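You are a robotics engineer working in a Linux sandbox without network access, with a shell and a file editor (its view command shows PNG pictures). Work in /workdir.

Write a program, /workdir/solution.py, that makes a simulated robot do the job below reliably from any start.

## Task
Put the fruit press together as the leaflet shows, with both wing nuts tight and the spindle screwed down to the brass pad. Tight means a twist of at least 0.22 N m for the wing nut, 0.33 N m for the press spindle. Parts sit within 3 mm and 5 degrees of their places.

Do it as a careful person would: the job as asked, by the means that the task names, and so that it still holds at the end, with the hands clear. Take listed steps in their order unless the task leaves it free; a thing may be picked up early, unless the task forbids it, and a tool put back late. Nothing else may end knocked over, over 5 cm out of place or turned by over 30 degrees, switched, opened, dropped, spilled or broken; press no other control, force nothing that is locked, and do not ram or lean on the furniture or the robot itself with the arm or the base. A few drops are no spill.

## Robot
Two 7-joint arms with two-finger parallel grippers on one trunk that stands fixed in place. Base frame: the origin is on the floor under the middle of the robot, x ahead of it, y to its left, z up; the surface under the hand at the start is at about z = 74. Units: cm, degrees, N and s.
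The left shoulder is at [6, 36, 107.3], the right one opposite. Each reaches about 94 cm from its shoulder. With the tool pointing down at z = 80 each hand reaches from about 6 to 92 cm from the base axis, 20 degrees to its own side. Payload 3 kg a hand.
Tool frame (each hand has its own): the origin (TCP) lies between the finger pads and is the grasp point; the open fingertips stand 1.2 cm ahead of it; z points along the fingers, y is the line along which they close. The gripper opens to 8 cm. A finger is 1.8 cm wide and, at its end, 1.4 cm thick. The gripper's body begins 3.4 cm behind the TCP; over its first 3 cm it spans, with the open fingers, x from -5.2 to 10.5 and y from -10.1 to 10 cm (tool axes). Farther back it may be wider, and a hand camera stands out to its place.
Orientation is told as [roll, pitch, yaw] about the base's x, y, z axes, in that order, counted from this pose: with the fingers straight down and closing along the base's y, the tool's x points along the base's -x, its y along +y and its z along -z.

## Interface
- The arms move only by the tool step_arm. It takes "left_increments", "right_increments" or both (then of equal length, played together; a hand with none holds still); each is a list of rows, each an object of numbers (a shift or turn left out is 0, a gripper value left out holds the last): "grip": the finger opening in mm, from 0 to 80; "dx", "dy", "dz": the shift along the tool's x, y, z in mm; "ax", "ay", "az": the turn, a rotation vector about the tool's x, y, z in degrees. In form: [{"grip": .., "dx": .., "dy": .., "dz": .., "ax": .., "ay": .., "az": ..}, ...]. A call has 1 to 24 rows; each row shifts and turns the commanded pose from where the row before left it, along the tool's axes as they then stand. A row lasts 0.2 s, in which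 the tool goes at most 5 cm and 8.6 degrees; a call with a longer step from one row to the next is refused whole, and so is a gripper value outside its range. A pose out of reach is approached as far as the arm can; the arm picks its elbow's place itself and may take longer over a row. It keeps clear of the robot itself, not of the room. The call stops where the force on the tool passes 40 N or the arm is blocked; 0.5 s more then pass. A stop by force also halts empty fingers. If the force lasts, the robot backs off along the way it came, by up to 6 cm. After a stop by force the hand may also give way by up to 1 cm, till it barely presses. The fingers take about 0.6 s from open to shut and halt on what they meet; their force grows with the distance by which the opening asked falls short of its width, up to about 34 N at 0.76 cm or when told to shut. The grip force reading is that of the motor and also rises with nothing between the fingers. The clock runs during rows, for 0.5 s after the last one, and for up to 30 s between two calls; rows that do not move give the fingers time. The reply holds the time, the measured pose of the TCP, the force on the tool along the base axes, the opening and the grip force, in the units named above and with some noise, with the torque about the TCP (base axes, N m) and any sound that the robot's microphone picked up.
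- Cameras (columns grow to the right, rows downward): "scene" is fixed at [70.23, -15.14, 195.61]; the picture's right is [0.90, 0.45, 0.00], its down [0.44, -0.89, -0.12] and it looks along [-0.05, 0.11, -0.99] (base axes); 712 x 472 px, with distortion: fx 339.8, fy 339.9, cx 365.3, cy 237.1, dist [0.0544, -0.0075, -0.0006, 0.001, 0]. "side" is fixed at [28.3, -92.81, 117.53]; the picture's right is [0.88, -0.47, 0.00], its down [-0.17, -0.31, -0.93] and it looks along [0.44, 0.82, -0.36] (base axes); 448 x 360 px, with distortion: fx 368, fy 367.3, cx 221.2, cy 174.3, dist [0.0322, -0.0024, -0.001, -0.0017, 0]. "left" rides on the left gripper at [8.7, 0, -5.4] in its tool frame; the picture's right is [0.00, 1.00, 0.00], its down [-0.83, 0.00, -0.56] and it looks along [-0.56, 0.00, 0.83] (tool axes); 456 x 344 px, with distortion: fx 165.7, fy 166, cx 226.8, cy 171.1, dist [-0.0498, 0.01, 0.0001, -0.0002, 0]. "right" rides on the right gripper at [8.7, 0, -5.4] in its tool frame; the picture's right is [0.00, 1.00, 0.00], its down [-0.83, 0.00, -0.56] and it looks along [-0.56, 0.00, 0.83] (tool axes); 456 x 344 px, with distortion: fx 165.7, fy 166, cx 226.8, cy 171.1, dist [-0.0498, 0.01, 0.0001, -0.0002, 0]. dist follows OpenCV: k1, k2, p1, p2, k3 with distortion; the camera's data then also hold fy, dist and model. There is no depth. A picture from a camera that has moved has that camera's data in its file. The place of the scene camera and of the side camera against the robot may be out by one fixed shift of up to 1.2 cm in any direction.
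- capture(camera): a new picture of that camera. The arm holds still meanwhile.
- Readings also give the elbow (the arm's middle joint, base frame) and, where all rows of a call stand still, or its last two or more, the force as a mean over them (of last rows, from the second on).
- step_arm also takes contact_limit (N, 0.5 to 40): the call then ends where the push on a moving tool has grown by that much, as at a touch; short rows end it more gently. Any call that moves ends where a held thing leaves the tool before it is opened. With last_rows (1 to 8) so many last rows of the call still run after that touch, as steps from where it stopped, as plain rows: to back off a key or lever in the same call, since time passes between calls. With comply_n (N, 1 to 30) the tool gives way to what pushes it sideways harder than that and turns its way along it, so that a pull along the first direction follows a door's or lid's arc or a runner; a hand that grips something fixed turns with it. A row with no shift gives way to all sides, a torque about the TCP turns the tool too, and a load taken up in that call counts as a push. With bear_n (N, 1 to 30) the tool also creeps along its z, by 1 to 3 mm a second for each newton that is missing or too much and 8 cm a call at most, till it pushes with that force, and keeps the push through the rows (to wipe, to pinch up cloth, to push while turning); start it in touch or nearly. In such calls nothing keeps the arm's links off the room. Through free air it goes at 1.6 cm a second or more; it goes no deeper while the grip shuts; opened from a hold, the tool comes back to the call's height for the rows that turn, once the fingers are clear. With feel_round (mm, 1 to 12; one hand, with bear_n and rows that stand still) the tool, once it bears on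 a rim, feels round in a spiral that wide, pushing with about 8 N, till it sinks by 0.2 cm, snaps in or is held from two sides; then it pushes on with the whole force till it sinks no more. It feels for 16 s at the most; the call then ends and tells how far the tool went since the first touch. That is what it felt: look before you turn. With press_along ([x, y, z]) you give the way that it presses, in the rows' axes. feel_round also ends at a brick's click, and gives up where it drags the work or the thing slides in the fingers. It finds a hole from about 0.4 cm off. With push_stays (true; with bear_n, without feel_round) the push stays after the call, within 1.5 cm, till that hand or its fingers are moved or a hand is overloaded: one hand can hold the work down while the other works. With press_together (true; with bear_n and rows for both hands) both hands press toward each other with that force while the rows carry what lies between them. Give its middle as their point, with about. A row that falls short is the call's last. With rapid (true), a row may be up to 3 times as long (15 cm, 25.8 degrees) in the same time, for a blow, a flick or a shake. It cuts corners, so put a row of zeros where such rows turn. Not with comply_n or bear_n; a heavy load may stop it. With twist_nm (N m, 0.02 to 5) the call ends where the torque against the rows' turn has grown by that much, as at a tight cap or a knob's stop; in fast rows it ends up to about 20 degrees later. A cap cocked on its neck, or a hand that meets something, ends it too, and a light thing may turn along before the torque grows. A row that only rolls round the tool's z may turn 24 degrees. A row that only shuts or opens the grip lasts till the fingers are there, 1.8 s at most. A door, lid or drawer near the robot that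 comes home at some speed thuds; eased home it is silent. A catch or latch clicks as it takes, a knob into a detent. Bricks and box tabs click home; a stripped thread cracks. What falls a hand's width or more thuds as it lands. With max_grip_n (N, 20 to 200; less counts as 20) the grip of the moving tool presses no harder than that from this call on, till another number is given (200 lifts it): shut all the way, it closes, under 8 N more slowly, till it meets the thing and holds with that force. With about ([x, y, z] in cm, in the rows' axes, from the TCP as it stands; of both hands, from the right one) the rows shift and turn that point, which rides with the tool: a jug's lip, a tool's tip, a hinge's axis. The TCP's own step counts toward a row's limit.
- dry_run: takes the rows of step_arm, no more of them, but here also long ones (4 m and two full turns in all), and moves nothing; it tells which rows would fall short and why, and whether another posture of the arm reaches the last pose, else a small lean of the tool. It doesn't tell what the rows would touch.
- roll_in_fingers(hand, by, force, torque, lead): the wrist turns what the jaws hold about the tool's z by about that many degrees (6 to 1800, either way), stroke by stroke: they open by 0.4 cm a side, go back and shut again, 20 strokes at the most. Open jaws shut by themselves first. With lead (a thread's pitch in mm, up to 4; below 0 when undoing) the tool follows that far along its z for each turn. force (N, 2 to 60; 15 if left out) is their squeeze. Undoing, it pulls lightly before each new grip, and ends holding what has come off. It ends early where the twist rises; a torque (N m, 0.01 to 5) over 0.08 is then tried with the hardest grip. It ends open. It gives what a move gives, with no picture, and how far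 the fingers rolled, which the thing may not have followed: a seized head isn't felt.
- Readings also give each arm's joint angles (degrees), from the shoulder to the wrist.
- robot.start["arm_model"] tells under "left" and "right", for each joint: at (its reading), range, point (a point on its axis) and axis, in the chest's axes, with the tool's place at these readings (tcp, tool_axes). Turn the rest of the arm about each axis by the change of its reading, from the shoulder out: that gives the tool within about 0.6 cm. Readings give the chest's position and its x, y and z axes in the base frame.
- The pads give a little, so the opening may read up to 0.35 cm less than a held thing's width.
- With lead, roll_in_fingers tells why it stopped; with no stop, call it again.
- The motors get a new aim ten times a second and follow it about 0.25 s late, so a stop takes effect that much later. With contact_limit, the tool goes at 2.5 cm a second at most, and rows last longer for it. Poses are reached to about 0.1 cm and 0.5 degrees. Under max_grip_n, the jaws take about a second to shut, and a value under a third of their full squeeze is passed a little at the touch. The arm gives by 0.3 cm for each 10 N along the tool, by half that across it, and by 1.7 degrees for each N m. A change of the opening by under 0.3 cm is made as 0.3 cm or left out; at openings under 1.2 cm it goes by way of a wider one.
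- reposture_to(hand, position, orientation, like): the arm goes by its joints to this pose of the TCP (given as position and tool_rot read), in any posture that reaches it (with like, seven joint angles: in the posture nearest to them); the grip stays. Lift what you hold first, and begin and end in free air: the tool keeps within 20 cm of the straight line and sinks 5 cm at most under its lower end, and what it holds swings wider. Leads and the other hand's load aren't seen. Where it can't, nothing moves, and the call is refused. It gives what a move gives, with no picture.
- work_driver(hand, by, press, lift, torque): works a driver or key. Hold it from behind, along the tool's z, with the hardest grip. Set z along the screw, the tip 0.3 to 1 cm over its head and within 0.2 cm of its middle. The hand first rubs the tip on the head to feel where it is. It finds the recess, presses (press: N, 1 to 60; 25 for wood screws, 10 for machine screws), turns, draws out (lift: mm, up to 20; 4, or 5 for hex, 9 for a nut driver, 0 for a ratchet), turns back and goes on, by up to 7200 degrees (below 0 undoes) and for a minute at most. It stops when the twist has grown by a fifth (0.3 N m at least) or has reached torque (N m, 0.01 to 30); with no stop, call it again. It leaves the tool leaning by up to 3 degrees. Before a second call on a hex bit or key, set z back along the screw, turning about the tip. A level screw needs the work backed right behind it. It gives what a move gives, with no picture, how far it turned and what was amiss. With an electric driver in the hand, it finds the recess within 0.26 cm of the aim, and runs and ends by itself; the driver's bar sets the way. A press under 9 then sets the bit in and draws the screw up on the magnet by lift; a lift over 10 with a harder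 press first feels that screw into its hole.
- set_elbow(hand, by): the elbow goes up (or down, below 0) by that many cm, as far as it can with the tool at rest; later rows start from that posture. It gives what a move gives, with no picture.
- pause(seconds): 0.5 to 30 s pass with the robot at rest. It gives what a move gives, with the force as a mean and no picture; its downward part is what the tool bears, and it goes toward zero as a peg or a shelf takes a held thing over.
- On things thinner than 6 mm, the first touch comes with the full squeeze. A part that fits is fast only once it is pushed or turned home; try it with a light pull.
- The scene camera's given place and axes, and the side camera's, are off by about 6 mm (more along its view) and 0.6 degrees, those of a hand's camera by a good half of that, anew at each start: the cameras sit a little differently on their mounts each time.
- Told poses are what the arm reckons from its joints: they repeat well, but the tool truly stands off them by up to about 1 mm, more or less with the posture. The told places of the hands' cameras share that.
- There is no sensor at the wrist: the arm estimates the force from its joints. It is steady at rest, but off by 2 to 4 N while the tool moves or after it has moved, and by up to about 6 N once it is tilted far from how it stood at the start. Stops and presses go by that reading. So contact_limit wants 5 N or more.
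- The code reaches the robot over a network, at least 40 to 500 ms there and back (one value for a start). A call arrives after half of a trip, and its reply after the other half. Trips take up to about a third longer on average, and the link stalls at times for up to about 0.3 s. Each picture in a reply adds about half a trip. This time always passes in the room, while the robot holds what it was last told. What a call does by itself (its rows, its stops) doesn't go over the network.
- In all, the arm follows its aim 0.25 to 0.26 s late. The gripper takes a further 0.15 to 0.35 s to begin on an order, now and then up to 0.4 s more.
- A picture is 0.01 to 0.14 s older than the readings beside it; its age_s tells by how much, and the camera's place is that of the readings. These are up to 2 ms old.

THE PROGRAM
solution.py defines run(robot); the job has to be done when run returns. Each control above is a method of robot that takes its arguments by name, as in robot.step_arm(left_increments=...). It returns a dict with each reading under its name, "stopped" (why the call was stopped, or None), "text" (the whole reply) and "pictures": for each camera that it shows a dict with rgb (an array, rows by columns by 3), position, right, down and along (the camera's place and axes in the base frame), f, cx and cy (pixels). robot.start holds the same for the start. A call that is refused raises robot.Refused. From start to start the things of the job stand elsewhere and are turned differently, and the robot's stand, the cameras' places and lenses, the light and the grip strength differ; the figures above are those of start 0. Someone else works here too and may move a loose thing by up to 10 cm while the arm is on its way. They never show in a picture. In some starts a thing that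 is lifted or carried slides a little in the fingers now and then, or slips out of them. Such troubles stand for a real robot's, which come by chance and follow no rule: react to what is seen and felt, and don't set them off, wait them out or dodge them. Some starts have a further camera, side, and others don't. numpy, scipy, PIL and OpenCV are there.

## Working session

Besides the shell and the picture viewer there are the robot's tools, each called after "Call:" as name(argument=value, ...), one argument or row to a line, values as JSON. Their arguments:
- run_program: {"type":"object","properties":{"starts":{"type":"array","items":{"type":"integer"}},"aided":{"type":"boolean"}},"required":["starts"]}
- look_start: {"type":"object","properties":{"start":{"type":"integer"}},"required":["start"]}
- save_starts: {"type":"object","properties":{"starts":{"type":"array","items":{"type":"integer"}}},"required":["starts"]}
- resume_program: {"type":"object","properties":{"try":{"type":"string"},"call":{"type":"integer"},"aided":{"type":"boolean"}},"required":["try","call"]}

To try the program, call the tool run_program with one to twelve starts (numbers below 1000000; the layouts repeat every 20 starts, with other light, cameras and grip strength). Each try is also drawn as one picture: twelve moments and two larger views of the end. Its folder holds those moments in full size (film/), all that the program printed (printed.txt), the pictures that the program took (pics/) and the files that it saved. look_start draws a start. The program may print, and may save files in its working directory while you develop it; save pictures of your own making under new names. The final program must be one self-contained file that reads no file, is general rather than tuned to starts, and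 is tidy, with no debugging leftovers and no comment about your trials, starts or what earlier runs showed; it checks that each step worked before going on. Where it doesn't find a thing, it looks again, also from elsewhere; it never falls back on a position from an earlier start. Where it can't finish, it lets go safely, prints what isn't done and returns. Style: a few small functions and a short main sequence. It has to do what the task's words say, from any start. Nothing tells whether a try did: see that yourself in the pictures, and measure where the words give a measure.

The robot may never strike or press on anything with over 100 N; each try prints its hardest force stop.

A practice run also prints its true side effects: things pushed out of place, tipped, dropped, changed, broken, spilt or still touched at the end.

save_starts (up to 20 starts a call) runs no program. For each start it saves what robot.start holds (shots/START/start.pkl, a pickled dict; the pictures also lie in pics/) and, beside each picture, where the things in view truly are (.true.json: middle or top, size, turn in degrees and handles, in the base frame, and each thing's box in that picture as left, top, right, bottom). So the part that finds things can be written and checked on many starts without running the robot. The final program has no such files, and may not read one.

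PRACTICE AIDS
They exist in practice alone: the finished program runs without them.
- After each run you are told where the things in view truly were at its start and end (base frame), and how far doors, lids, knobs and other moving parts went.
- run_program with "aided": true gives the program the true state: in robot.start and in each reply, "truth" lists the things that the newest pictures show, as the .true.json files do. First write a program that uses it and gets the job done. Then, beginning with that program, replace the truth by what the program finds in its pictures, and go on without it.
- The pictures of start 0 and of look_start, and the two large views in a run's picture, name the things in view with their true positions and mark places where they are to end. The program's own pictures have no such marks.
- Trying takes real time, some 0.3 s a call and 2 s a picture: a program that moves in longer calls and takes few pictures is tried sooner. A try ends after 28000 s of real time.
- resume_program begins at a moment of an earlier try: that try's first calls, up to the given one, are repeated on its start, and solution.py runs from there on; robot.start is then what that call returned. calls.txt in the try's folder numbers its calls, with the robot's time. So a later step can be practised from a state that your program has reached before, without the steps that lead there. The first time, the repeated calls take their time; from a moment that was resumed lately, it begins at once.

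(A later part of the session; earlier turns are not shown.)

```bash
cd /workdir && wc -l src/*.py && cat src/d_bench.py
```

```text
   299 src/a_geom.py
   143 src/b_view.py
   109 src/b_wplan.py
    68 src/b_xcloud.py
   171 src/c_arm.py
   435 src/d_bench.py
    58 src/dev.py
   384 src/e_hands.py
    96 src/f_screw.py
   244 src/g_job.py
  2007 total


# ---------------------------------------------------------------- the bench and what is on it

class Thing:
    """A thing's shape and looks, and where it is: on the table, on another thing (its base) or, when askew, anyhow."""

    def __init__(self, name, shape, tone, period=0, twin=np.eye(4)):
        self.name, self.shape, self.tone, self.period, self.twin = name, shape, tone, period, twin
        self.marks, self.rests = MARKS.get(name), [LYING, np.eye(4)] if shape is SPINDLE else [np.eye(4)]
        self.base, self.local, self.height, self.depth = None, None, TABLE, 0
        self.sure, self.askew, self.seats = False, False, []

    @property
    def pose(self):
        return self.base.pose @ self.local if self.base else self.local

    @property
    def middle(self):
        return carry(self.pose, self.shape.middle)

    @property
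    def rest(self):
        return self.rests[0] if self.local is None else self.rest_like(self.pose)

    def rest_like(self, pose):
        """Of its ways of resting on the table, the one nearest to a pose."""
        return min(self.rests, key=lambda rest: abs(lean(rest) - lean(pose)))

    def spotted(self, plan, handicap):
        """Its best pose in a plan, and the score. Its edges tell in which way it rests."""
        yaws = {"leaflet": range(-30, 31, 3), "pan": [0]}.get(self.name, range(0, self.period or 1, 5))
        if self.shape is not SPINDLE:
            return next(plan.peaks(self.marks, yaws, handicap, 1))
        found = []
        for rest, marks in zip(self.rests, (LYING_MARKS, self.marks)):
            for place, score in plan.peaks(marks, yaws, handicap, 4):
                views = plan.views if score > 0.4 else []
                supports = sorted(fit(self.shape, place @ rest, [view], reach=4, pivot=place)[1] for view in views)
                print("   rest", six(place), round(score, 2), np.array(supports[-3:]))  # dev
                found.append(((place @ rest, score), score + sum(supports[-2:] + 2 * supports[-1:]) / 2))
        return best(found)[0]

    def guesses(self, pose):
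        """Poses round about one that colours alone have given."""
        doubt, rest = {"pan": (4,), "nut": (10, 20, 30, 45), "spindle": (5,)}.get(self.name, ()), self.rest_like(pose)
        return [shift(x, y) @ pose @ inv(rest) @ frame(yaw=yaw) @ rest
                for x, y in ((0, 0), (0.6, 0), (-0.6, 0), (0, 0.6), (0, -0.6)) for yaw in (0, *doubt, *np.negative(doubt))]

    def put(self, pose, base=None):
        self.base, self.local = base, inv(base.pose) @ pose if base else pose

    def attach(self, base, seat, depth):
        self.base, self.local, self.height, self.depth, self.askew = base, seat, base.height + seat[2, 3], depth, False

    def lay(self, pose, askew=False):
        self.base, self.local, self.height, self.depth, self.askew = None, pose, pose[2, 3], 3 * askew, askew

    def lose(self, spot):
        self.lay(shift(*spot, TABLE) @ self.rest, askew=True)

    def loosen(self):
        """From now on it may or may not be in the seat that it had."""
        self.seats = [(self.base, self.local, self.depth)] if self.base else []
        if self.base:
            self.lay(self.pose, askew=True)

    def settle(self, pose):
        """Takes a pose for one of the seats that the thing may be in, or for its rest on the table, if it is near enough."""
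        rest = self.rest_like(pose)
        pose = min((pose, pose @ self.twin), key=lambda pose: lean(pose @ inv(rest)))
        for base, seat, depth in self.seats:
            local, wobbly = inv(base.pose) @ pose, self.shape in (STAVE, SPINDLE)
            if lean(local) < (7 if wobbly else 4) and apart(local, seat) < 0.5:
                return self.attach(base, shift(*(seat - local)[:3, 3]) @ local if wobbly else seat, depth)
        self.seats = []
        resting = pose @ inv(rest)
        if lean(resting) < (8 if self.shape in (SPINDLE, NUT, PAD) else 4) and abs(resting[2, 3] - TABLE) < 0.4:
            return self.lay(up(level(resting), TABLE - resting[2, 3]) @ rest)
        return self.lay(unrolled(pose) if self.shape is PAD else pose, askew=True)


def gaps(bodies, obstacles, limit=1.5):
    """The gaps under the limit between any of the bodies and any of the obstacles."""
    found = [limit]
    for (a, a_pose), (b, b_pose) in itertools.product(bodies, obstacles):
        gap = limit
        for shape, points in ((a, carry(inv(a_pose) @ b_pose, b.skin)), (b, carry(inv(b_pose) @ a_pose, a.skin))):
            near = points[((points > shape.low - limit) & (points < shape.high + limit)).all(1)]
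            if not len(near):
                break
            gap = min(gap, shape.distance(near).min())
        found.append(gap)
    return np.array(found)


class Bench:
    def __init__(self, robot):
        self.arms = self.left, self.right = Arm(robot, "left"), Arm(robot, "right")
        self.scene = View(robot.start["pictures"].get("scene") or robot.capture(camera="scene")["pictures"]["scene"])
        self.pan, self.ring = Thing("pan", PAN, "red", 180), Thing("ring", RING, "dark", 180)
        self.rack, self.block = Thing("rack", RACK, "pale", 180), Thing("block", BLOCK, "pale", 90)
        self.hoop, self.bar = Thing("hoop", HOOP, "red"), Thing("bar", BAR, "red", 180, twin=frame((0, 0, 1.6), roll=180))
        self.ram, self.pad = Thing("ram", RAM, "oak"), Thing("pad", PAD, "brass", twin=frame((0, 0, 1.52), roll=180))
        self.spindle = Thing("spindle", SPINDLE, "dark", 360, twin=frame(yaw=180))
        self.nuts = [Thing("nut", NUT, "steel", 180) for _ in RODS]
        self.staves = [Thing("stave", STAVE, "oak", 180, twin=frame((0, 0, 10), roll=180)) for _ in SLOTS]
        self.leaflet, self.top, self.failed_grasps = Thing("leaflet", LEAFLET, "tinted"), None, []
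        self.things = [self.pan, self.ring, self.rack, self.hoop, self.bar, self.ram, self.pad, self.block, self.spindle,
                       self.leaflet, *self.nuts, *self.staves]

    def others(self, *but):
        return [(thing.shape, thing.pose) for thing in self.things if thing.local is not None and thing not in but]

    def near(self, pose, *but):
        return [(shape, place) for shape, place in self.others(*but) if apart(place, pose) < 24 and shape is not LEAFLET]

    def inside(self, spots):
        """How far spots lie within the stretch of the table that the parts stood on."""
        return -(spots[..., :2] @ self.top[:, :2].T + self.top[:, 2]).max(-1)

    def outline_top(self):
        parts = [carry(pose, shape.skin)[:, :2] for shape, pose in self.others(self.leaflet, *self.nuts)]
        self.top = ConvexHull(np.vstack(parts)).equations

    def nearer(self, thing):
        return self.left if thing.local is not None and thing.middle[1] > 0 else self.right

    # -------- moving about

    def headroom(self, arm, poses, margin):
        """How far these poses have to be raised for the hand and its load to pass over everything."""
        tops = np.full((160, 240), TABLE, np.float32)

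        def cells(points):
            return tuple(np.clip(points[:, :2] + (0, 120), 0, (159, 239)).astype(int).T)

        for shape, pose in self.others(arm.load):
            points = carry(pose, shape.skin)
            np.maximum.at(tops, cells(points), points[:, 2])
        tops = cv2.dilate(tops, np.ones((5, 5)))
        body = [PALM.skin, fingers(arm.opening).skin] + ([carry(arm.held, arm.load.shape.skin)] if arm.load else [])
        points = np.vstack([carry(pose, np.vstack(body)) for pose in poses]
                           + [carry(arm.forearm(pose), FOREARM.skin) for pose in poses])
        return max(0.0, (tops[cells(points)] + margin - points[:, 2]).max())

    def route(self, arm, start, end):
        low = min(start[2, 3], end[2, 3])
        ends = [up(pose, low - pose[2, 3]) for pose in (start, end)]
        height = low + self.headroom(arm, [ends[0], *arm.path(*ends, pace=2.5)], 1.5)
        return [arm.within_reach(up(pose, height - pose[2, 3]), 0.3) if height > pose[2, 3] else pose for pose in (start, end)]

    def call(self, arm):
        """Takes the other arm out of the way."""
        other = self.right if arm is self.left else self.left
        if other.busy:
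            self.park(other)
        arm.busy = True

    def cross(self, arm, end, grip=None):
        """Goes up, and over everything to above a pose."""
        self.call(arm)
        arm.raise_elbow()
        arm.go(*self.route(arm, arm.aim, end), grip=grip, pace=3 if arm.load else 4.5)
        arm.raise_elbow()

    def travel(self, arm, end, grip=None):
        self.cross(arm, end, grip)
        if apart(arm.aim, end) > 0.2:
            arm.go(end, pace=2.5)

    def park(self, arm):
        home = tool((34, 46 * arm.sign, TABLE + 31))
        arm.busy = False
        arm.raise_elbow()
        arm.go(*self.route(arm, arm.aim, home), home)
        arm.raise_elbow()

    def view(self, arm, at, distance, yaw, pitch):
        """Takes a picture of a point; the yaw counts outward from the way that the arm reaches."""
        target = frame(at, arm.azimuth(shift(*at)))
        hand = tool((0, 0, 0), yaw * arm.sign, pitch)
        hand = shift(*-carry(hand @ MOUNT, (0, 0, distance))) @ hand
        tilted = [target @ frame(pitch=-tilt) @ hand for tilt in range(0, 46, 3)]
        pose = next((pose for pose in tilted if arm.stretch(pose) < -2.5), tilted[-1])
        with contextlib.suppress(OutOfReach):
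            self.travel(arm, arm.within_reach(up(pose, self.headroom(arm, [pose], 2.0))))
        return arm.look()

    def views(self, arm, at, *stations):
        return [self.view(arm, at, *station) for station in stations]

    # -------- finding things

    def overview(self, arm, wander=0):
        """Pictures of the arm's half of the table, from high above."""
        views = []
        for x, y, pitch in ((52, 44, 20), (72, 42, 12), (70, 12, 12), (52, 12, 20)):
            self.travel(arm, arm.within_reach(tool((x + wander, arm.sign * y + wander, TABLE + 31), 0, pitch)), grip=8)
            views.append(arm.look())
        return views

    def handicap(self, thing, plan, avoid=()):
        """For each cell of a plan, what speaks against the thing being there: other things, and lying far out."""
        close = [self.block] if thing is self.spindle else self.riders(thing)
        covered = [carry(pose, shape.skin) for shape, pose in self.others(thing, *close)]
        if thing is not self.leaflet and self.leaflet.local is not None:
            covered.append(carry(self.leaflet.pose, np.mgrid[-1:40, -28:28, :1].reshape(3, -1).T))
        gap = cKDTree(np.vstack([np.zeros((1, 3)), *covered, *avoid])[:, :2]).query(plan.cells, distance_upper_bound=2)[0]
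        return 9 * (gap < 1.2) + (0 if self.top is None else 0.025 * np.clip(-8 - self.inside(plan.cells), 0, 15))

    def spot(self, thing, plan, avoid=(), least=0.5):
        """Sets a thing's place from a plan. Tells whether it was found."""
        pose, score = thing.spotted(plan, self.handicap(thing, plan, avoid))
        print("spot", thing.name, six(pose), round(score, 2))  # dev
        least /= 2 if thing is self.pan and self.ring.base else 1
        if score > least:
            if thing.local is not None and thing.period < 360:
                turn = 0 if thing is self.pan else wrap(heading(pose) - heading(thing.pose), thing.period or 360)
                pose = frame(pose[:3, 3], heading(thing.pose) + turn)
            thing.put(pose)
            thing.height = pose[2, 3]
        return score > least

    def riders(self, thing):
        return [rider for other in self.things if other.base is thing for rider in (other, *self.riders(other))]

    def turn_pan(self, views):
        """Finds the way that the rods stand, which the pan's colour does not show."""
        def clearness(pose):
            return np.concatenate([view.match(POSTS, pose, 2, ())[3] for view in views]).mean()

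        rim = fit(RIM, self.pan.pose, views, (1.5, 1.5, 0.04, 0, 0, 0))[0]
        self.pan.put(max((rim @ frame(yaw=yaw) for yaw in range(-88, 92, 4)), key=clearness))

    def survey(self):
        views = []
        for wander in (0, 6, -6):
            views += self.overview(self.right, wander) + self.overview(self.left, wander)
            plan = Plan(views, (64, 0), (44, 70))
            missing = [thing.name for thing in self.things[:8] if not self.spot(thing, plan)]
            if not missing:
                break
        else:
            raise Setback("not found: " + ", ".join(missing))
        if self.spot(self.leaflet, Plan([*views, self.scene], self.pan.pose[:2, 3] + (33, 0), (26, 48)), least=0.2):
            guess = self.leaflet.pose @ frame((2, 0.8, 0), -3)
            self.leaflet.put(fit(SHEET, guess, views, (2, 2, 0.04, 0, 0, 4), 10, self.others(self.leaflet))[0])
            print("leaflet", six(self.leaflet.pose))  # dev
        self.outline_top()
        for stave, slot in zip(self.staves, SLOTS):
            stave.attach(self.rack, slot, 2.0)
        for thing in (self.spindle, *self.nuts):
            self.spot(thing, plan)
        self.turn_pan(views)
        for thing in (self.pan, self.rack):
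            thing.put(fit(self.whole(thing), thing.pose, views, reach=4)[0])
        self.find(self.spindle)
        self.spindle.sure = False
        self.outline_top()

    def whole(self, thing, *but):
        """The shape of a thing with all that it carries."""
        parts = [thing] + [rider for rider in self.riders(thing) if rider not in but]
        return joined([(part.shape, inv(thing.pose) @ part.pose) for part in parts]) if len(parts) > 1 else thing.shape

    def calibrate(self, arm, thing):
        """Finds how the camera sits on its mount, from views of a thing: far ones fix its turn, near ones its shift."""
        views = self.overview(arm)
        self.find(thing)
        views += self.views(arm, carry(thing.pose, (0, 0, 2)), (19, 0, 30), (15, 70, 0), (14, 0, -15), (15, -100, 0))
        guess = up(thing.pose, TABLE - thing.pose[2, 3])
        pose, support = fit(thing.shape, guess, views, reach=8, others=self.near(guess, thing), calibrate=True)
        print("calibrate", six(pose), support, offset(np.eye(4), arm.skew))  # dev
        if support < 0.65:
            for v in views: snapshot(v, [(thing.shape, pose)], "cal")  # dev
            arm.skew = np.eye(4)
            raise Setback(f"the views of the {thing.name} do not agree")
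        thing.put(pose)
        arm.calibrated = True

    def measure(self, thing, views, reach, load=None, guesses=()):
        """The place of a thing, with all that it carries, by views that have to show enough of its edges."""
        def result(guess, spread):
            return fit(shape, up(guess, thing.height - guess[2, 3]), views, spread, reach, others,
                       pivot=level(guess @ inv(thing.rest) if rolls else guess))

        shape, others = self.whole(thing), self.near(thing.pose, thing, *self.riders(thing)) + ([load] if load else [])
        seated, rolls = thing.askew and thing.seats, thing.rest is LYING and not thing.askew
        height = 0.04 if views[0].arm.calibrated else 0.6
        turn = bool(thing.period) * (1.5 if thing is self.ring and thing.base else 10)
        spread = (0.2, 0.2, 0.04, 0, 0, 2) if seated else (1.5, 1.5, height, 4 * rolls, 0, turn)
        pose, support = best(result(guess, spread) for guess in (thing.pose, *guesses))
        if seated:
            leans = (0,) if support > 0.6 else (0, 4, -4)
            leaning = best(result(thing.pose @ frame(roll=roll), (0.3, 0.3, 0.04, 3, 3, 6)) for roll in leans)
            if outdoes(shape, leaning[0], pose, views[0], others):
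                pose, support = leaning
        print("  sight", thing.name, offset(thing.pose, pose), round(support, 2))  # dev
        if support < (0.3 if load or thing.askew or self.riders(thing) else 0.45):
            snapshot(views[0], [(shape, pose)], "lost")  # dev
            raise Setback(f"the {thing.name} is not where it was")
        return unrolled(pose) if rolls else pose

    def sight(self, thing, views, reach=5, load=None, guesses=()):
        """Corrects the place of a thing. Tells how far off it was."""
        before, pose = thing.pose, self.measure(thing, views, reach, load, guesses)
        thing.put(pose, thing.base)
        return apart(pose, before)

    def inspect(self, arm, thing):
        """Has a close look at the place of a thing. Tells whether it is there."""
        before = thing.pose
        at = carry(before @ inv(thing.rest), (0, 0, 1.5))
        views = [self.view(arm, at, 13 if thing in self.nuts else 24 if thing in (self.pan, self.rack) else 18, 0, 30)]
        if thing in (self.pan, self.spindle):
            height, distance = (7, 24) if thing is self.pan else (2, 20)
            views.append(self.view(arm, at + (0, 0, height), distance, 30, -10))
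        if not self.spot(thing, Plan(views, at, 20)) or apart(thing.pose, before) > 4:
            return False
        if thing is self.pan:
            self.turn_pan(views)
        try:
            self.sight(thing, views, 6, guesses=[before, *thing.guesses(thing.pose)])
        except Setback:
            return False
        return True

    def find(self, thing):
        """Looks for a thing where it was last seen, then round about, and then all over the table."""
        while thing.base:
            thing = thing.base
        plan, decoys, last = None, [], thing.local
        for arms in ((), (), [self.nearer(thing)], (), self.arms, (), (), self.arms[::-1], ()):
            if thing.sure or not thing.marks:
                break
            if arms:
                plan = Plan([view for arm in arms for view in self.overview(arm)], (64, 0), (44, 70))
            if arms or plan and thing.local is None:
                self.spot(thing, plan, decoys)
            if thing.local is not None:
                before = thing.pose
                thing.sure = self.inspect(self.nearer(thing), thing)
                if not thing.sure and thing.shape in (NUT, SPINDLE) and apart(thing.pose, before) < 4:
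                    decoys.append(carry(before @ inv(thing.rest_like(before)), rounds(0.5, 1.5)[:, :3]))
                    thing.local = None
        if not thing.sure:
            if thing.name in PINCHES and last is not None:
                thing.lay(last, askew=True)
            raise Setback(f"the {thing.name} is not to be seen in its place")

    def tumbled(self, views, found, others):
        """The best pose in which a nut can rest near those found, and its score. It gets a lead, having less freedom."""
        def rests(spot):
            places = turns(shift(*spot[:2], TABLE + FLOOR * (norm(spot[:2] - self.pan.pose[:2, 3]) < 11.5)), 30)
            for place, rest in itertools.product(places, TUMBLED):
                pose, support = fit(NUT, place @ rest, views, (1, 1, 0.1, 2, 2, 15), 5, others, pivot=place)
                clear = gaps([(NUT, pose)], others).min() > -0.3 and all(apart(pose, other) > 1.2 for _, other in others)
                yield pose, clear * (support + 0.15)

        spots = []
        for pose, _ in sorted(found, key=lambda result: -result[1]):
            if all(norm(carry(pose, NUT.middle) - spot) > 2 for spot in spots):
                spots.append(carry(pose, NUT.middle))
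        pose, score = best(result for spot in spots[:3] for result in rests(spot))
        around = [carry(pose, NUT.middle) + polar(0.9, angle) for angle in range(0, 360, 90) if 0.5 < score < 0.85]
        return best([(pose, score)] + [result for spot in around for result in rests(spot)])

    def locate(self, thing, views, middle, guesses):
        """The pose near a point, however it leans, that the views bear out best, and its score."""
        shape, others = thing.shape, self.near(shift(*middle), thing) + [other for other in self.others() if other[0] is LEAFLET]
        like_tones = ("steel", "dark") if thing in self.nuts else (thing.tone,)
        alike = self.others(thing, *(other for other in self.things if other.tone not in like_tones))
        cloud = Cloud(views, shape, thing.tone, others, alike, middle)

        def rated(guess):
            pose, support = fit(shape, guess, views, (0.6, 0.6, 0.6, 8, 8, 8), 4, others, pivot=guess @ shift(*shape.middle))
            gap, height = gaps([(shape, pose)], others).min(), carry(pose, shape.skin)[:, 2].min() - TABLE
            sunk, floating = max(0, -height, -gap * (abs(pose[2, 2]) < 0.9)), min(gap, height)
            print("    cand", six(pose @ shift(*shape.middle)), round(support, 2), round(cloud.scores(pose[None])[0], 2), round(sunk, 2))  # dev
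            score = support + 0.4 * cloud.scores(pose[None])[0] - 0.2 * max(0, sunk - 0.3, 2 * floating - 1)
            return up(pose, min(sunk, 0.3)), score

        if thing.marks:
            plan = Plan(views, middle, 18)
            guesses = [*guesses, *thing.guesses(thing.spotted(plan, self.handicap(thing, plan))[0])[:9]]
        found = list(map(rated, [*guesses, *cloud.candidates(65 if thing in (self.ring, self.hoop) else 180, 6)]))
        pose, score = best(found + ([self.tumbled(views, found, others)] if found and thing in self.nuts else []))
        if score and thing is self.spindle:
            swings = [shift(z=7.55) @ frame(pitch=pitch) @ shift(z=-7.55) for pitch in range(15, 360, 15)]
            pose, score = best([(pose, score)] + [rated(pose @ swing) for swing in swings])
        if score and thing in self.staves:
            flat = unrolled(pose) if abs(pose[2, 2]) < 0.9 else pose
            pose, score = best([(pose, score)] + [rated(up(flat @ frame(yaw=turn), -0.2)) for turn in (0, 45, 90, 135)])
            pose, score = best([(pose, score)] + [rated(pose @ shift(z=along)) for along in (-1.6, -0.8, 0.8, 1.6)])
        return pose, score

    def search(self, thing):
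        """Looks from all sides for a thing that may lie anyhow, at its last place and round about. Tells whether it is found."""
        arm = self.nearer(thing)
        last, seats = np.r_[thing.middle[:2], TABLE + 3], [base.pose @ seat for base, seat, _ in thing.seats]
        around = [last + polar(22, angle) for angle in range(0, 360, 60)]
        for at in [last] + [at for at in around if self.inside(at) > -10]:
            views = self.views(arm, at, (27, 60, 0), (27, -20, 30), (27, -130, 0))
            pose, score = self.locate(thing, views, at, [seat for seat in seats if apart(seat, shift(*at)) < 20])
            keep_search(self, thing, views, at, score, pose)  # dev
            for _ in range(3):
                if score < 0.5 or self.inside(pose[:3, 3]) < -14:
                    break
                thing.lay(pose, askew=True)
                views[3:] = self.views(arm, thing.middle, (16, -150, 10), (16, -45, -10), (16, 40, 20))
                pose, score = self.locate(thing, views, thing.middle, [pose])
                keep_search(self, thing, views, thing.middle, score, pose)  # dev
                if score < 0.65:
                    break
                if norm(carry(pose, thing.shape.middle) - thing.middle) < 5:
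                    thing.settle(pose)
                    thing.sure = not thing.marks
                    return True
        thing.lay(shift(*last[:2], TABLE) @ thing.rest)
        return False

    def free_places(self, thing, rests, least=5):
        """Poses for a thing on the roomiest stretches of the table, in any of those ways of resting."""
        spots, places = np.mgrid[24:104:2, -70:70:2, TABLE + 2.5:TABLE + 3].reshape(3, -1).T, []
        room = np.min([shape.distance(carry(inv(pose), spots)) for shape, pose in self.others(thing)]
                      + [2 + self.inside(spots)], axis=0)
        rests = [shift(*-carry(rest, thing.shape.middle)[:2]) @ rest for rest in rests]
        need = max(least, 0.85 * norm(carry(rests[0], thing.shape.skin)[:, :2], axis=1).max())
        for _ in range(24):
            if room.max() > need:
                spot = spots[room.argmax()]
                room[norm(spots - spot, axis=1) < 6] = 0
                places += [frame((*spot[:2], TABLE), yaw) @ rest for yaw in range(0, 360, 30) for rest in rests]
        return [place for place in places if gaps([(thing.shape, place)], self.near(place, thing)).min() >= 1.5]
```

```bash
cd /workdir && cat src/e_hands.py
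```

```text
# ---------------------------------------------------------------- choosing a grasp

class Grasp(collections.namedtuple("Grasp", "cost pose width play askance give", defaults=[0, 0.5])):
    """A hand's pose on a thing. Fingers that come askance swivel the thing as they shut; by give they may shut further."""

    def on(self, pose):
        return pose @ self.pose @ frame(yaw=self.askance) if self.askance else pose @ self.pose


WALL = [frame(yaw=angle) for angle in range(0, 360, 15)]
PINCHES = {
    "stave": [(0.1 * abs(z - 6.5), frame((0, 0, z), yaw), width)
              for z in (1.2, 3.5, 5, 6.5, 8.8) for yaw, width in ((0, 1.0), (90, 2.4))],
    "ring": [(0, turn @ shift(0, 6.15, 1.0), 2.2) for turn in WALL],
    "hoop": [(0, turn @ shift(0, 6.1, 0.7), 2.1) for turn in WALL],
    "ram": [(0, turn @ shift(z=z), 3.8) for turn in WALL[:12] for z in (6, 9.6)],
    "pad": [(0, turn @ shift(z=0.8), 2.35) for turn in WALL[:12]],
    "bar": [(0.2 * abs(x), frame((x, 0, 0.8), roll=roll), width)
            for x in (-6, -3, 0, 3, 6) for roll, width in ((0, 3.2), (90, 1.6))],
    "nut": [(0, shift(z=0.6), 1.7), (1, frame((0, 0, 0.8), roll=90), 1.6)]
    + [(0.5, frame((0, 0, 1.3), yaw), 3.8) for yaw in (70, 90, 110)],
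    "spindle": [(0, shift(z=z), 1.3) for z in (3, 4.8)] + [(1, frame((0, 0, 7.7), 90), 2.35)]
    + [(0.1 * abs(y), frame((0, y, 7.55), roll=90), 1.4) for y in (-3.6, -2.4, 2.4, 3.6)],
}


def wall_grasps(radius, z, width):
    return [Grasp(0.015 * abs(pitch), turn @ tool((0, radius, z + 0.006 * abs(pitch)), yaw, pitch), width, 2.2)
            for turn in WALL for yaw in (0, 180) for pitch in (0, 15, 28, -15)]


def top_grasps(z, width, step, pitches=(0, 15, -15, 28), play=1.6):
    return [Grasp(0.015 * abs(pitch), tool((0, 0, z + 0.006 * abs(pitch)), yaw, pitch), width, play)
            for yaw in range(0, 360, step) for pitch in pitches]


def pinches(thing):
    """Grasps from above, at any slant, for a thing that may lie anyhow."""
    slants = [frame(pitch=pitch) @ frame(yaw=yaw) for pitch in range(0, 360, 10) for yaw in (0, 180)]
    grasps = [(cost, middle @ slant, width) for cost, middle, width in PINCHES[thing.name] for slant in slants]
    askances = (0, 16, -16, 29, -29) if thing.shape is STAVE else (0,)
    return [Grasp(cost + back + 0.01 * lean(thing.pose @ pose @ DOWN) + 0.15 * abs(askance), pose @ shift(z=-back), width,
                  1.3 + 0.04 * abs(askance), askance, 2.5 if thing.shape is NUT else 0.5)
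            for cost, pose, width in grasps if lean(thing.pose @ pose @ DOWN) < 44
            for back in (0.2, 0.55, 0.72, 0.9, 1.15) for askance in askances]


def grabs(thing):
    """Rough grasps from above, at any heading, for a small thing that may shift in them."""
    skin = carry(thing.pose, thing.shape.skin)
    at = (*thing.middle[:2], max(TABLE, skin[:, 2].min()) + 1.45)
    return [Grasp(0.01 * lean(hand @ DOWN), inv(thing.pose) @ hand, 2 * abs(carry(inv(hand), skin)[:, 1]).max(), 1.3, give=4)
            for hand in (tool(at, yaw, pitch) for yaw in range(0, 360, 10) for pitch in (0, 4, -4, 11, -11))]


def crowding(bench, arm, hand, opening, thing, pose, but=()):
    """A cost for a hand that holds a thing at that pose: how near it comes to other things and to the table."""
    if carry(hand, fingers(opening).skin)[:, 2].min() < TABLE + 0.08:
        return np.inf
    own = thing.shape, pose
    obstacles = [(shape, place) for shape, place in bench.others(thing, *but) if apart(place, hand) < 45]
    palm = np.r_[gaps([(PALM, hand), (FOREARM, arm.forearm(hand))], obstacles + [own]),
                 min(1.5, carry(hand, PALM.skin)[:, 2].min() - TABLE)]
    tips = np.r_[gaps([(fingers(opening), hand)], obstacles, 1.0), gaps([(fingers(opening), hand)], [own], 0.2) * 5]
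    if min(palm.min() - 0.2, tips.min() - 0.1) < 0:
        return np.inf
    return ((1.5 - palm) ** 2).sum() + ((1.0 - tips) ** 2).sum()


def in_the_way(hand, opening, things):
    return [thing for thing in things if gaps([(PALM, hand), (fingers(opening), hand)], [(thing.shape, thing.pose)]).min() < 0.5]


def hidden(points, hand, obstacles):
    """Whether the obstacles hide most of the points from a hand's camera."""
    eye, covered = (hand @ MOUNT)[:3, 3], np.zeros(len(points), bool)
    for shape, place in obstacles:
        covered |= shape.hides(carry(inv(place), points), carry(inv(place), eye), 0.3)
    return covered.mean() > 0.8


def out_of_sight(bench, thing, hand):
    return hidden(carry(thing.pose, thing.shape.skin), hand, bench.near(thing.pose, thing, *bench.riders(thing)))


def strain(arm, hand, rise):
    """A cost for a hand's pose: how near it lies to the ends of the arm's reach and of the wrist's turn."""
    slant, twist = lean(hand @ DOWN), arm.twist(hand)
    if slant > 73 or abs(twist) > 155 or slant > 45 and (hand[2, 0] < 0.65 or not -30 < arm.sign * twist < 120):
        return np.inf
    near, far = sorted((arm.stretch(hand), arm.stretch(up(hand, rise))))
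    if far > -0.6:
        return np.inf
    return (0.03 * max(0, far + 5) ** 2 + 0.5 * max(0, -52 - near) + 0.02 * max(0, abs(twist) - 135)
            + abs(twist) * (0.008 if slant > 45 else 0.001) + 0.02 * max(0, slant - 45) + 2 * abs(hand[2, 1]))


def handy(bench, arm, thing, grasps, pose, limit):
    """Whether one of the grasps, on the thing at that pose, stays under the limit in strain and in crowding."""
    return any(strain(arm, pose @ grasp.pose, 12) < limit
               and crowding(bench, arm, pose @ grasp.pose, grasp.width + 2, thing, pose) < limit for grasp in grasps)


def choose(bench, arm, thing, grasps, seats, movable=()):
    """The best grasp and seat: clear of other things, or of as many of the movable ones as may be, and in reach at both ends."""
    def rise(seat):
        return np.clip(TABLE + ROD_TOP + 1.5 - seat[2, 3], 4, 11 if thing.shape is STAVE else 16)

    order, refusals = itertools.count(), 0
    queue = sorted((grasp.cost + strain(arm, grasp.on(thing.pose), 12), next(order), 0, grasp, None) for grasp in grasps)
    while queue and queue[0][0] < np.inf and refusals < 60:
        cost, _, stage, grasp, seat = heapq.heappop(queue)
        hand = grasp.on(thing.pose) if seat is None else seat @ grasp.pose
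        if stage == 0:
            extra = crowding(bench, arm, hand, grasp.width + grasp.play, thing, thing.pose, movable)
            if extra < np.inf:
                extra += 3 * len(in_the_way(hand, grasp.width + grasp.play, movable)) + out_of_sight(bench, thing, over(hand, 3))
                extra += sum(apart(hand, other) < 2 and norm(offset(hand, other)[3:]) < 40 for other in bench.failed_grasps)
            onward = [(extra, None)]
        elif stage == 1:
            onward = [(strain(arm, seat @ grasp.pose, rise(seat)), seat) for seat in seats]
        elif stage == 2:
            staves = [(shape, place) for shape, place in bench.near(seat, thing) if shape is STAVE is thing.shape]
            blind = hidden(carry(seat, [(0, 0, 2.5)]), up(hand, 2), staves)
            onward = [(crowding(bench, arm, hand, grasp.width + 1.2, thing, seat) + 0.5 * blind, seat)]
        else:
            bench.call(arm)
            if arm.reaches([up(grasp.on(thing.pose), 12), grasp.on(thing.pose), up(hand, rise(seat)), hand]):
                print("choose", thing.name, round(cost, 2), six(thing.pose @ grasp.pose @ DOWN), six(hand @ DOWN))  # dev
                return grasp, seat
            onward, refusals = [], refusals + 1
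        for extra, seat in onward:
            if extra < np.inf:
                heapq.heappush(queue, (cost + extra, next(order), stage + 1, grasp, seat))
    raise NoWay(f"no way to take the {thing.name} to its place")


# ---------------------------------------------------------------- taking and placing

ASIDE = [(0, 0, 0), (0, 0, 0), (0.15, 0, 0), (-0.15, 0, 0), (0, 0.15, 0), (0, -0.15, 0),
         (0.35, 0, 0), (-0.35, 0, 0), (0, 0, 0.7), (0, 0, -0.7)]


def beside(arm, goal, aside):
    """A goal shifted along the hand's heading and across it, and turned."""
    return shift(*carry(frame(yaw=heading(arm.pose @ DOWN)), (*aside[:2], 0))) @ goal @ frame(yaw=aside[2])


def over(hand, height):
    """A hand's pose on its way down, with the fingers on either side of what they are to take."""
    way = np.array([0, 0, 1]) - hand[2, 1] * hand[:3, 1]
    return shift(*way * height / norm(way)) @ hand


def approach(bench, arm, thing, grasp):
    """Looks twice on the way down, and shuts the fingers on the thing."""
    def sight(height, mark):
        arm.go(up(over(grasp.on(thing.pose), 3), height), pace=2.5)
        if not out_of_sight(bench, mark, arm.pose) and bench.sight(mark, [arm.look()], reach=4 if mark.askew else 7) > 2:
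            raise Setback(f"the {mark.name} has been moved")

    bench.cross(arm, up(over(grasp.on(thing.pose), 3), 6), grip=grasp.width + grasp.play)
    sight(6, thing.base or thing)
    thing.loosen()
    sight(0, thing)
    hand = grasp.on(thing.pose)
    arm.go(over(hand, 1.8), pace=1.5)
    if arm.move(hand, pace=1, contact_limit=12) and apart(arm.pose, hand) > 0.3:
        raise Setback(f"the fingers met something at the {thing.name}")
    arm.grip(0)
    show(arm, "  shut")  # dev
    if not grasp.width - grasp.give < arm.opening < grasp.width + 0.3:
        raise Setback(f"the fingers missed the {thing.name}")


def take(bench, arm, thing, grasp):
    """Grasps a thing and lifts it a little. If that fails twice at one place, the thing may not lie as it seemed to."""
    try:
        approach(bench, arm, thing, grasp)
    except Setback:
        hand = grasp.on(thing.pose)
        if not thing.base and any(apart(hand, other) < 8 for other in bench.failed_grasps):
            thing.lay(thing.pose, askew=True)
        bench.failed_grasps.append(hand)
        raise
    bench.failed_grasps.clear()
    held = inv(arm.pose) @ grasp.on(thing.pose) @ inv(grasp.pose)
    arm.load, arm.held, arm.knocked, thing.local = thing, shift(y=(inv(grasp.pose) - held)[1, 3]) @ held, False, None
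    if arm.move(up(arm.aim, max(2.5, thing.depth + 1)), pace=0.5, contact_limit=25):
        raise Setback(f"the {thing.name} does not come free")


def slid(shape, pose, view, others):
    """The pose that fits a load best if it has slid down or swung in the fingers, and its support."""
    sag = inv(view.hand)[:3, 2] * (-1, 0, -1)
    if shape in (PAD, NUT):
        slides, spread, reach = [shift(*drop * sag) for drop in (0.2, 0.45)], (0.04, 0.05, 0.3, 0.2, 0.25, 0.3), 3
    else:
        slides = [shift(*drop * sag) @ frame(pitch=pitch) for drop in (0, 0.6, 1.2) for pitch in (0, -8, 8, -18, 18)]
        spread, reach = (0.6, 0.08, 0.6, 0.5, 8, 0.5), 6
    guesses = [view.hand @ slide @ inv(view.hand) @ pose for slide in slides]
    return best(fit(shape, guess, [view], spread, reach, others, pivot=view.hand) for guess in guesses)


def in_hand(bench, arm, view):
    """Corrects how the load lies in the fingers. A slide is believed only where the picture clearly shows it."""
    shape, before = arm.load.shape, view.hand @ arm.held
    others = [(Backdrop(other.solids) if other is shape else other, place) for other, place in bench.near(view.hand)]
    if shape is SPINDLE:
        rolled = [before @ frame(yaw=yaw) for yaw in (0, 4, -4)]
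        pose, support = best(fit(shape, guess, [view], (0.08, 0.08, 0.08, 0, 0, 3), 6, others) for guess in rolled)
        print("  rolled", offset(before, pose)[5], round(support, 2))  # dev
        before = pose if support > 0.45 else before
    pose, support = fit(shape, before, [view], (0.1, 0.05, 0.04, 0.2, 0.25, 0.3), 3, others, pivot=view.hand)
    print("  held", offset(view.hand, pose @ inv(before) @ view.hand), round(support, 2))  # dev
    pose = pose if support > 0.4 else before
    if shape is not STAVE or arm.knocked:
        moved, backing = slid(shape, before, view, others)
        gone = support < 0.3 and shape not in (PAD, NUT, STAVE)
        clear = backing > max(0.65, 0 if arm.knocked else support + 0.15) and outdoes(shape, moved, pose, view, others)
        print("  slid?", offset(view.hand, moved @ inv(before) @ view.hand), round(backing, 2), clear or gone and backing > 0.5)  # dev
        if clear or gone and backing > 0.5:
            pose = moved
        elif gone:
            snapshot(view, [(shape, pose)], "slid")  # dev
            raise Setback(f"the {arm.load.name} does not lie in the fingers as it did")
    arm.held = inv(view.hand) @ pose
    return shape, pose


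def watch(bench, arm, base, reach):
    """Corrects the places of the load and of its base by a picture. The load hides too much of the pan or block to go by."""
    view = arm.look()
    load = in_hand(bench, arm, view)
    if base is bench.pan:
        if apart(bench.measure(base, [view], reach, load), base.pose) > 1.2:
            raise Setback("the pan has been moved")
    elif base is not bench.block:
        bench.sight(base, [view], reach, load)
    snapshot(view, [load, (bench.whole(base), base.pose)], "up")  # dev


def line_up(bench, arm, base, seat, height):
    """Brings the load to that height over its seat on the base, by what the camera shows of both."""
    for _ in range(4):
        arm.go(up(base.pose @ seat, height) @ inv(arm.held), pace=2)
        watch(bench, arm, base, 4)
        miss = offset(up(base.pose @ seat, height), arm.pose @ arm.held)
        print("  miss", miss)  # dev
        if norm(miss[:2]) < 0.15 and norm(miss[3:]) < 1:
            break


def lower(bench, arm, goal, entry, end):
    """Lowers the load past the height at which it meets its counterpart, and on to the end. Tells how high it stays."""
    arm.go(up(goal, entry + 0.3) @ inv(arm.held))
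    caught = arm.move(up(goal, entry - 0.7 if entry - end > 3 else entry - 0.5) @ inv(arm.held), pace=0.3, contact_limit=8)
    if not caught and entry - end > 3:
        in_hand(bench, arm, arm.look())
        caught = lean(arm.pose @ arm.held) > 2
    if not caught:
        arm.move(up(goal, end) @ inv(arm.held), pace=0.4, contact_limit=10)
    show(arm, "  lowered, %.2f left" % (arm.pose @ arm.held - goal)[2, 3])  # dev
    return (arm.pose @ arm.held - goal)[2, 3]


def insert(bench, arm, base, seat, entries):
    """Puts the load in its seat on the base; at the heights of the entries it meets its counterpart."""
    thing = arm.load
    thing.seats.append((base, seat, entries[0]))
    bench.cross(arm, up(base.pose @ seat, entries[0] + 0.5) @ inv(arm.held))
    watch(bench, arm, base, 6)
    for entry, next_entry in zip(entries, [*entries[1:], -1.3]):
        for aside in ASIDE:
            line_up(bench, arm, base, seat, entry + 0.4)
            goal = beside(arm, base.pose @ seat, np.multiply(aside, 2.3 if base is bench.block else 1))
            left = lower(bench, arm, goal, entry, next_entry + 0.5)
            if -0.65 < left < (next_entry + 0.7 if next_entry > 0 else min(max(entry - 0.5, entry / 2), 1.2)):
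                break
            arm.knocked = True
        else:
            raise Setback(f"the {thing.name} does not go in")
    thing.attach(base, seat, entries[0])
    release(arm, 1.25)
    verify(bench, arm, thing)


def release(arm, play):
    """Opens the fingers and draws them back."""
    arm.load = None
    arm.grip(min(8, arm.opening + play))
    arm.go(arm.aim @ shift(z=-4.5), pace=1.5)


def verify(bench, arm, thing):
    """Checks by a picture that a thing has stayed in its seat."""
    view = arm.look()
    pose, support = fit(thing.shape, thing.pose, [view], (0.3, 0.3, 0.3, 3, 3, 3), 4, bench.near(thing.pose, thing))
    miss = offset(thing.pose, pose)
    print("  stands", miss, round(support, 2))  # dev
    snapshot(view, [(thing.shape, pose)], "stands")  # dev
    if support < 0.35 or norm(miss[:2]) > 0.45 or miss[2] > 0.6 or norm(miss[3:5]) > 6:
        thing.lay(thing.pose, askew=True)
        raise Setback(f"the {thing.name} does not sit in its place")


def set_down(bench, arm, place):
    """Puts the load on the table."""
    thing = arm.load
    bench.cross(arm, up(place, 2) @ inv(arm.held))
    if arm.move(up(place, 2) @ inv(arm.held), pace=0.5, contact_limit=12):
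        raise Setback(f"the {thing.name} has met something over the table")
    in_hand(bench, arm, arm.look())
    arm.go(up(place, 0.8) @ inv(arm.held), pace=1)
    arm.move(up(place, -0.3) @ inv(arm.held), pace=0.25, contact_limit=6)
    show(arm, "  set down, %.2f left" % (arm.pose @ arm.held - place)[2, 3])  # dev
    thing.settle(place)
    thing.sure, thing.askew = False, thing.askew or not thing.marks
    release(arm, 1.6)


def move_aside(bench, arm, thing, grasps):
    """Moves a thing, with this arm or else the other, to a free place on the table where this arm can use one of the grasps."""
    places = [place for place in bench.free_places(thing, [thing.rest]) if handy(bench, arm, thing, grasps, place, 0.8)]
    for helper in sorted(bench.arms, key=lambda helper: helper is not arm):
        try:
            grasp, place = choose(bench, helper, thing, pinches(thing), places)
        except NoWay:
            continue
        take(bench, helper, thing, grasp)
        return set_down(bench, helper, place)
    raise NoWay(f"no way to move the {thing.name}")


def fetch(bench, arm, thing, grasps, base, seats):
    """Takes a thing by a grasp that suits one of the seats on the base, and tells which. If it lies badly, it is moved first."""
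    for last in (False, True):
        bench.find(base)
        bench.find(thing)
        try:
            grasp, seat = choose(bench, arm, thing, grasps, [base.pose @ seat for seat in seats])
        except NoWay:
            if last or thing.base or not thing.marks:
                raise
            move_aside(bench, arm, thing, grasps)
        else:
            seat = inv(base.pose) @ seat
            take(bench, arm, thing, grasp)
            return seat


def transfer(bench, arm, thing, grasps, base, seats, entries):
    insert(bench, arm, base, fetch(bench, arm, thing, grasps, base, seats), entries)


def look_down(bench, arm, place):
    """A picture from straight above a place in the pan."""
    eye = carry(place, (0, 0, ROD_TOP + 8.5))
    hands = [frame(eye, arm.azimuth(shift(*eye)) + yaw) @ DOWN @ shift(*-MOUNT[:3, 3]) for yaw in range(0, 360, 30)]
    bench.travel(arm, arm.within_reach(min(hands, key=lambda hand: strain(arm, hand, 2) + 0.002 * abs(arm.twist(hand))), 0.6))
    return arm.look()


def sight_rods(bench, arm):
    """Corrects the pan's place by a look straight down each rod, and gives these views."""
    bench.find(bench.pan)
    views = [look_down(bench, arm, bench.pan.pose @ rod) for rod in RODS]
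    pose, support = fit(TIPS, up(bench.pan.pose, TABLE - bench.pan.pose[2, 3]), views, reach=6)
    print("  rods", offset(bench.pan.pose, pose), round(support, 2))  # dev
    for v in views: snapshot(v, [(TIPS, pose)], "rod")  # dev
    if support < 0.4:
        raise Setback("the rods are not where they were")
    bench.pan.put(pose)
    return views


def off_centre(bench, arm, thing):
    """How far a thing in the pan is from the middle between the rods."""
    views = sight_rods(bench, arm)
    bench.sight(thing, [*views, look_down(bench, arm, bench.pan.pose)])
    print("  centre", thing.name, (bench.pan.pose - thing.pose)[:2, 3])  # dev
    return (bench.pan.pose - thing.pose)[:2, 3]
```

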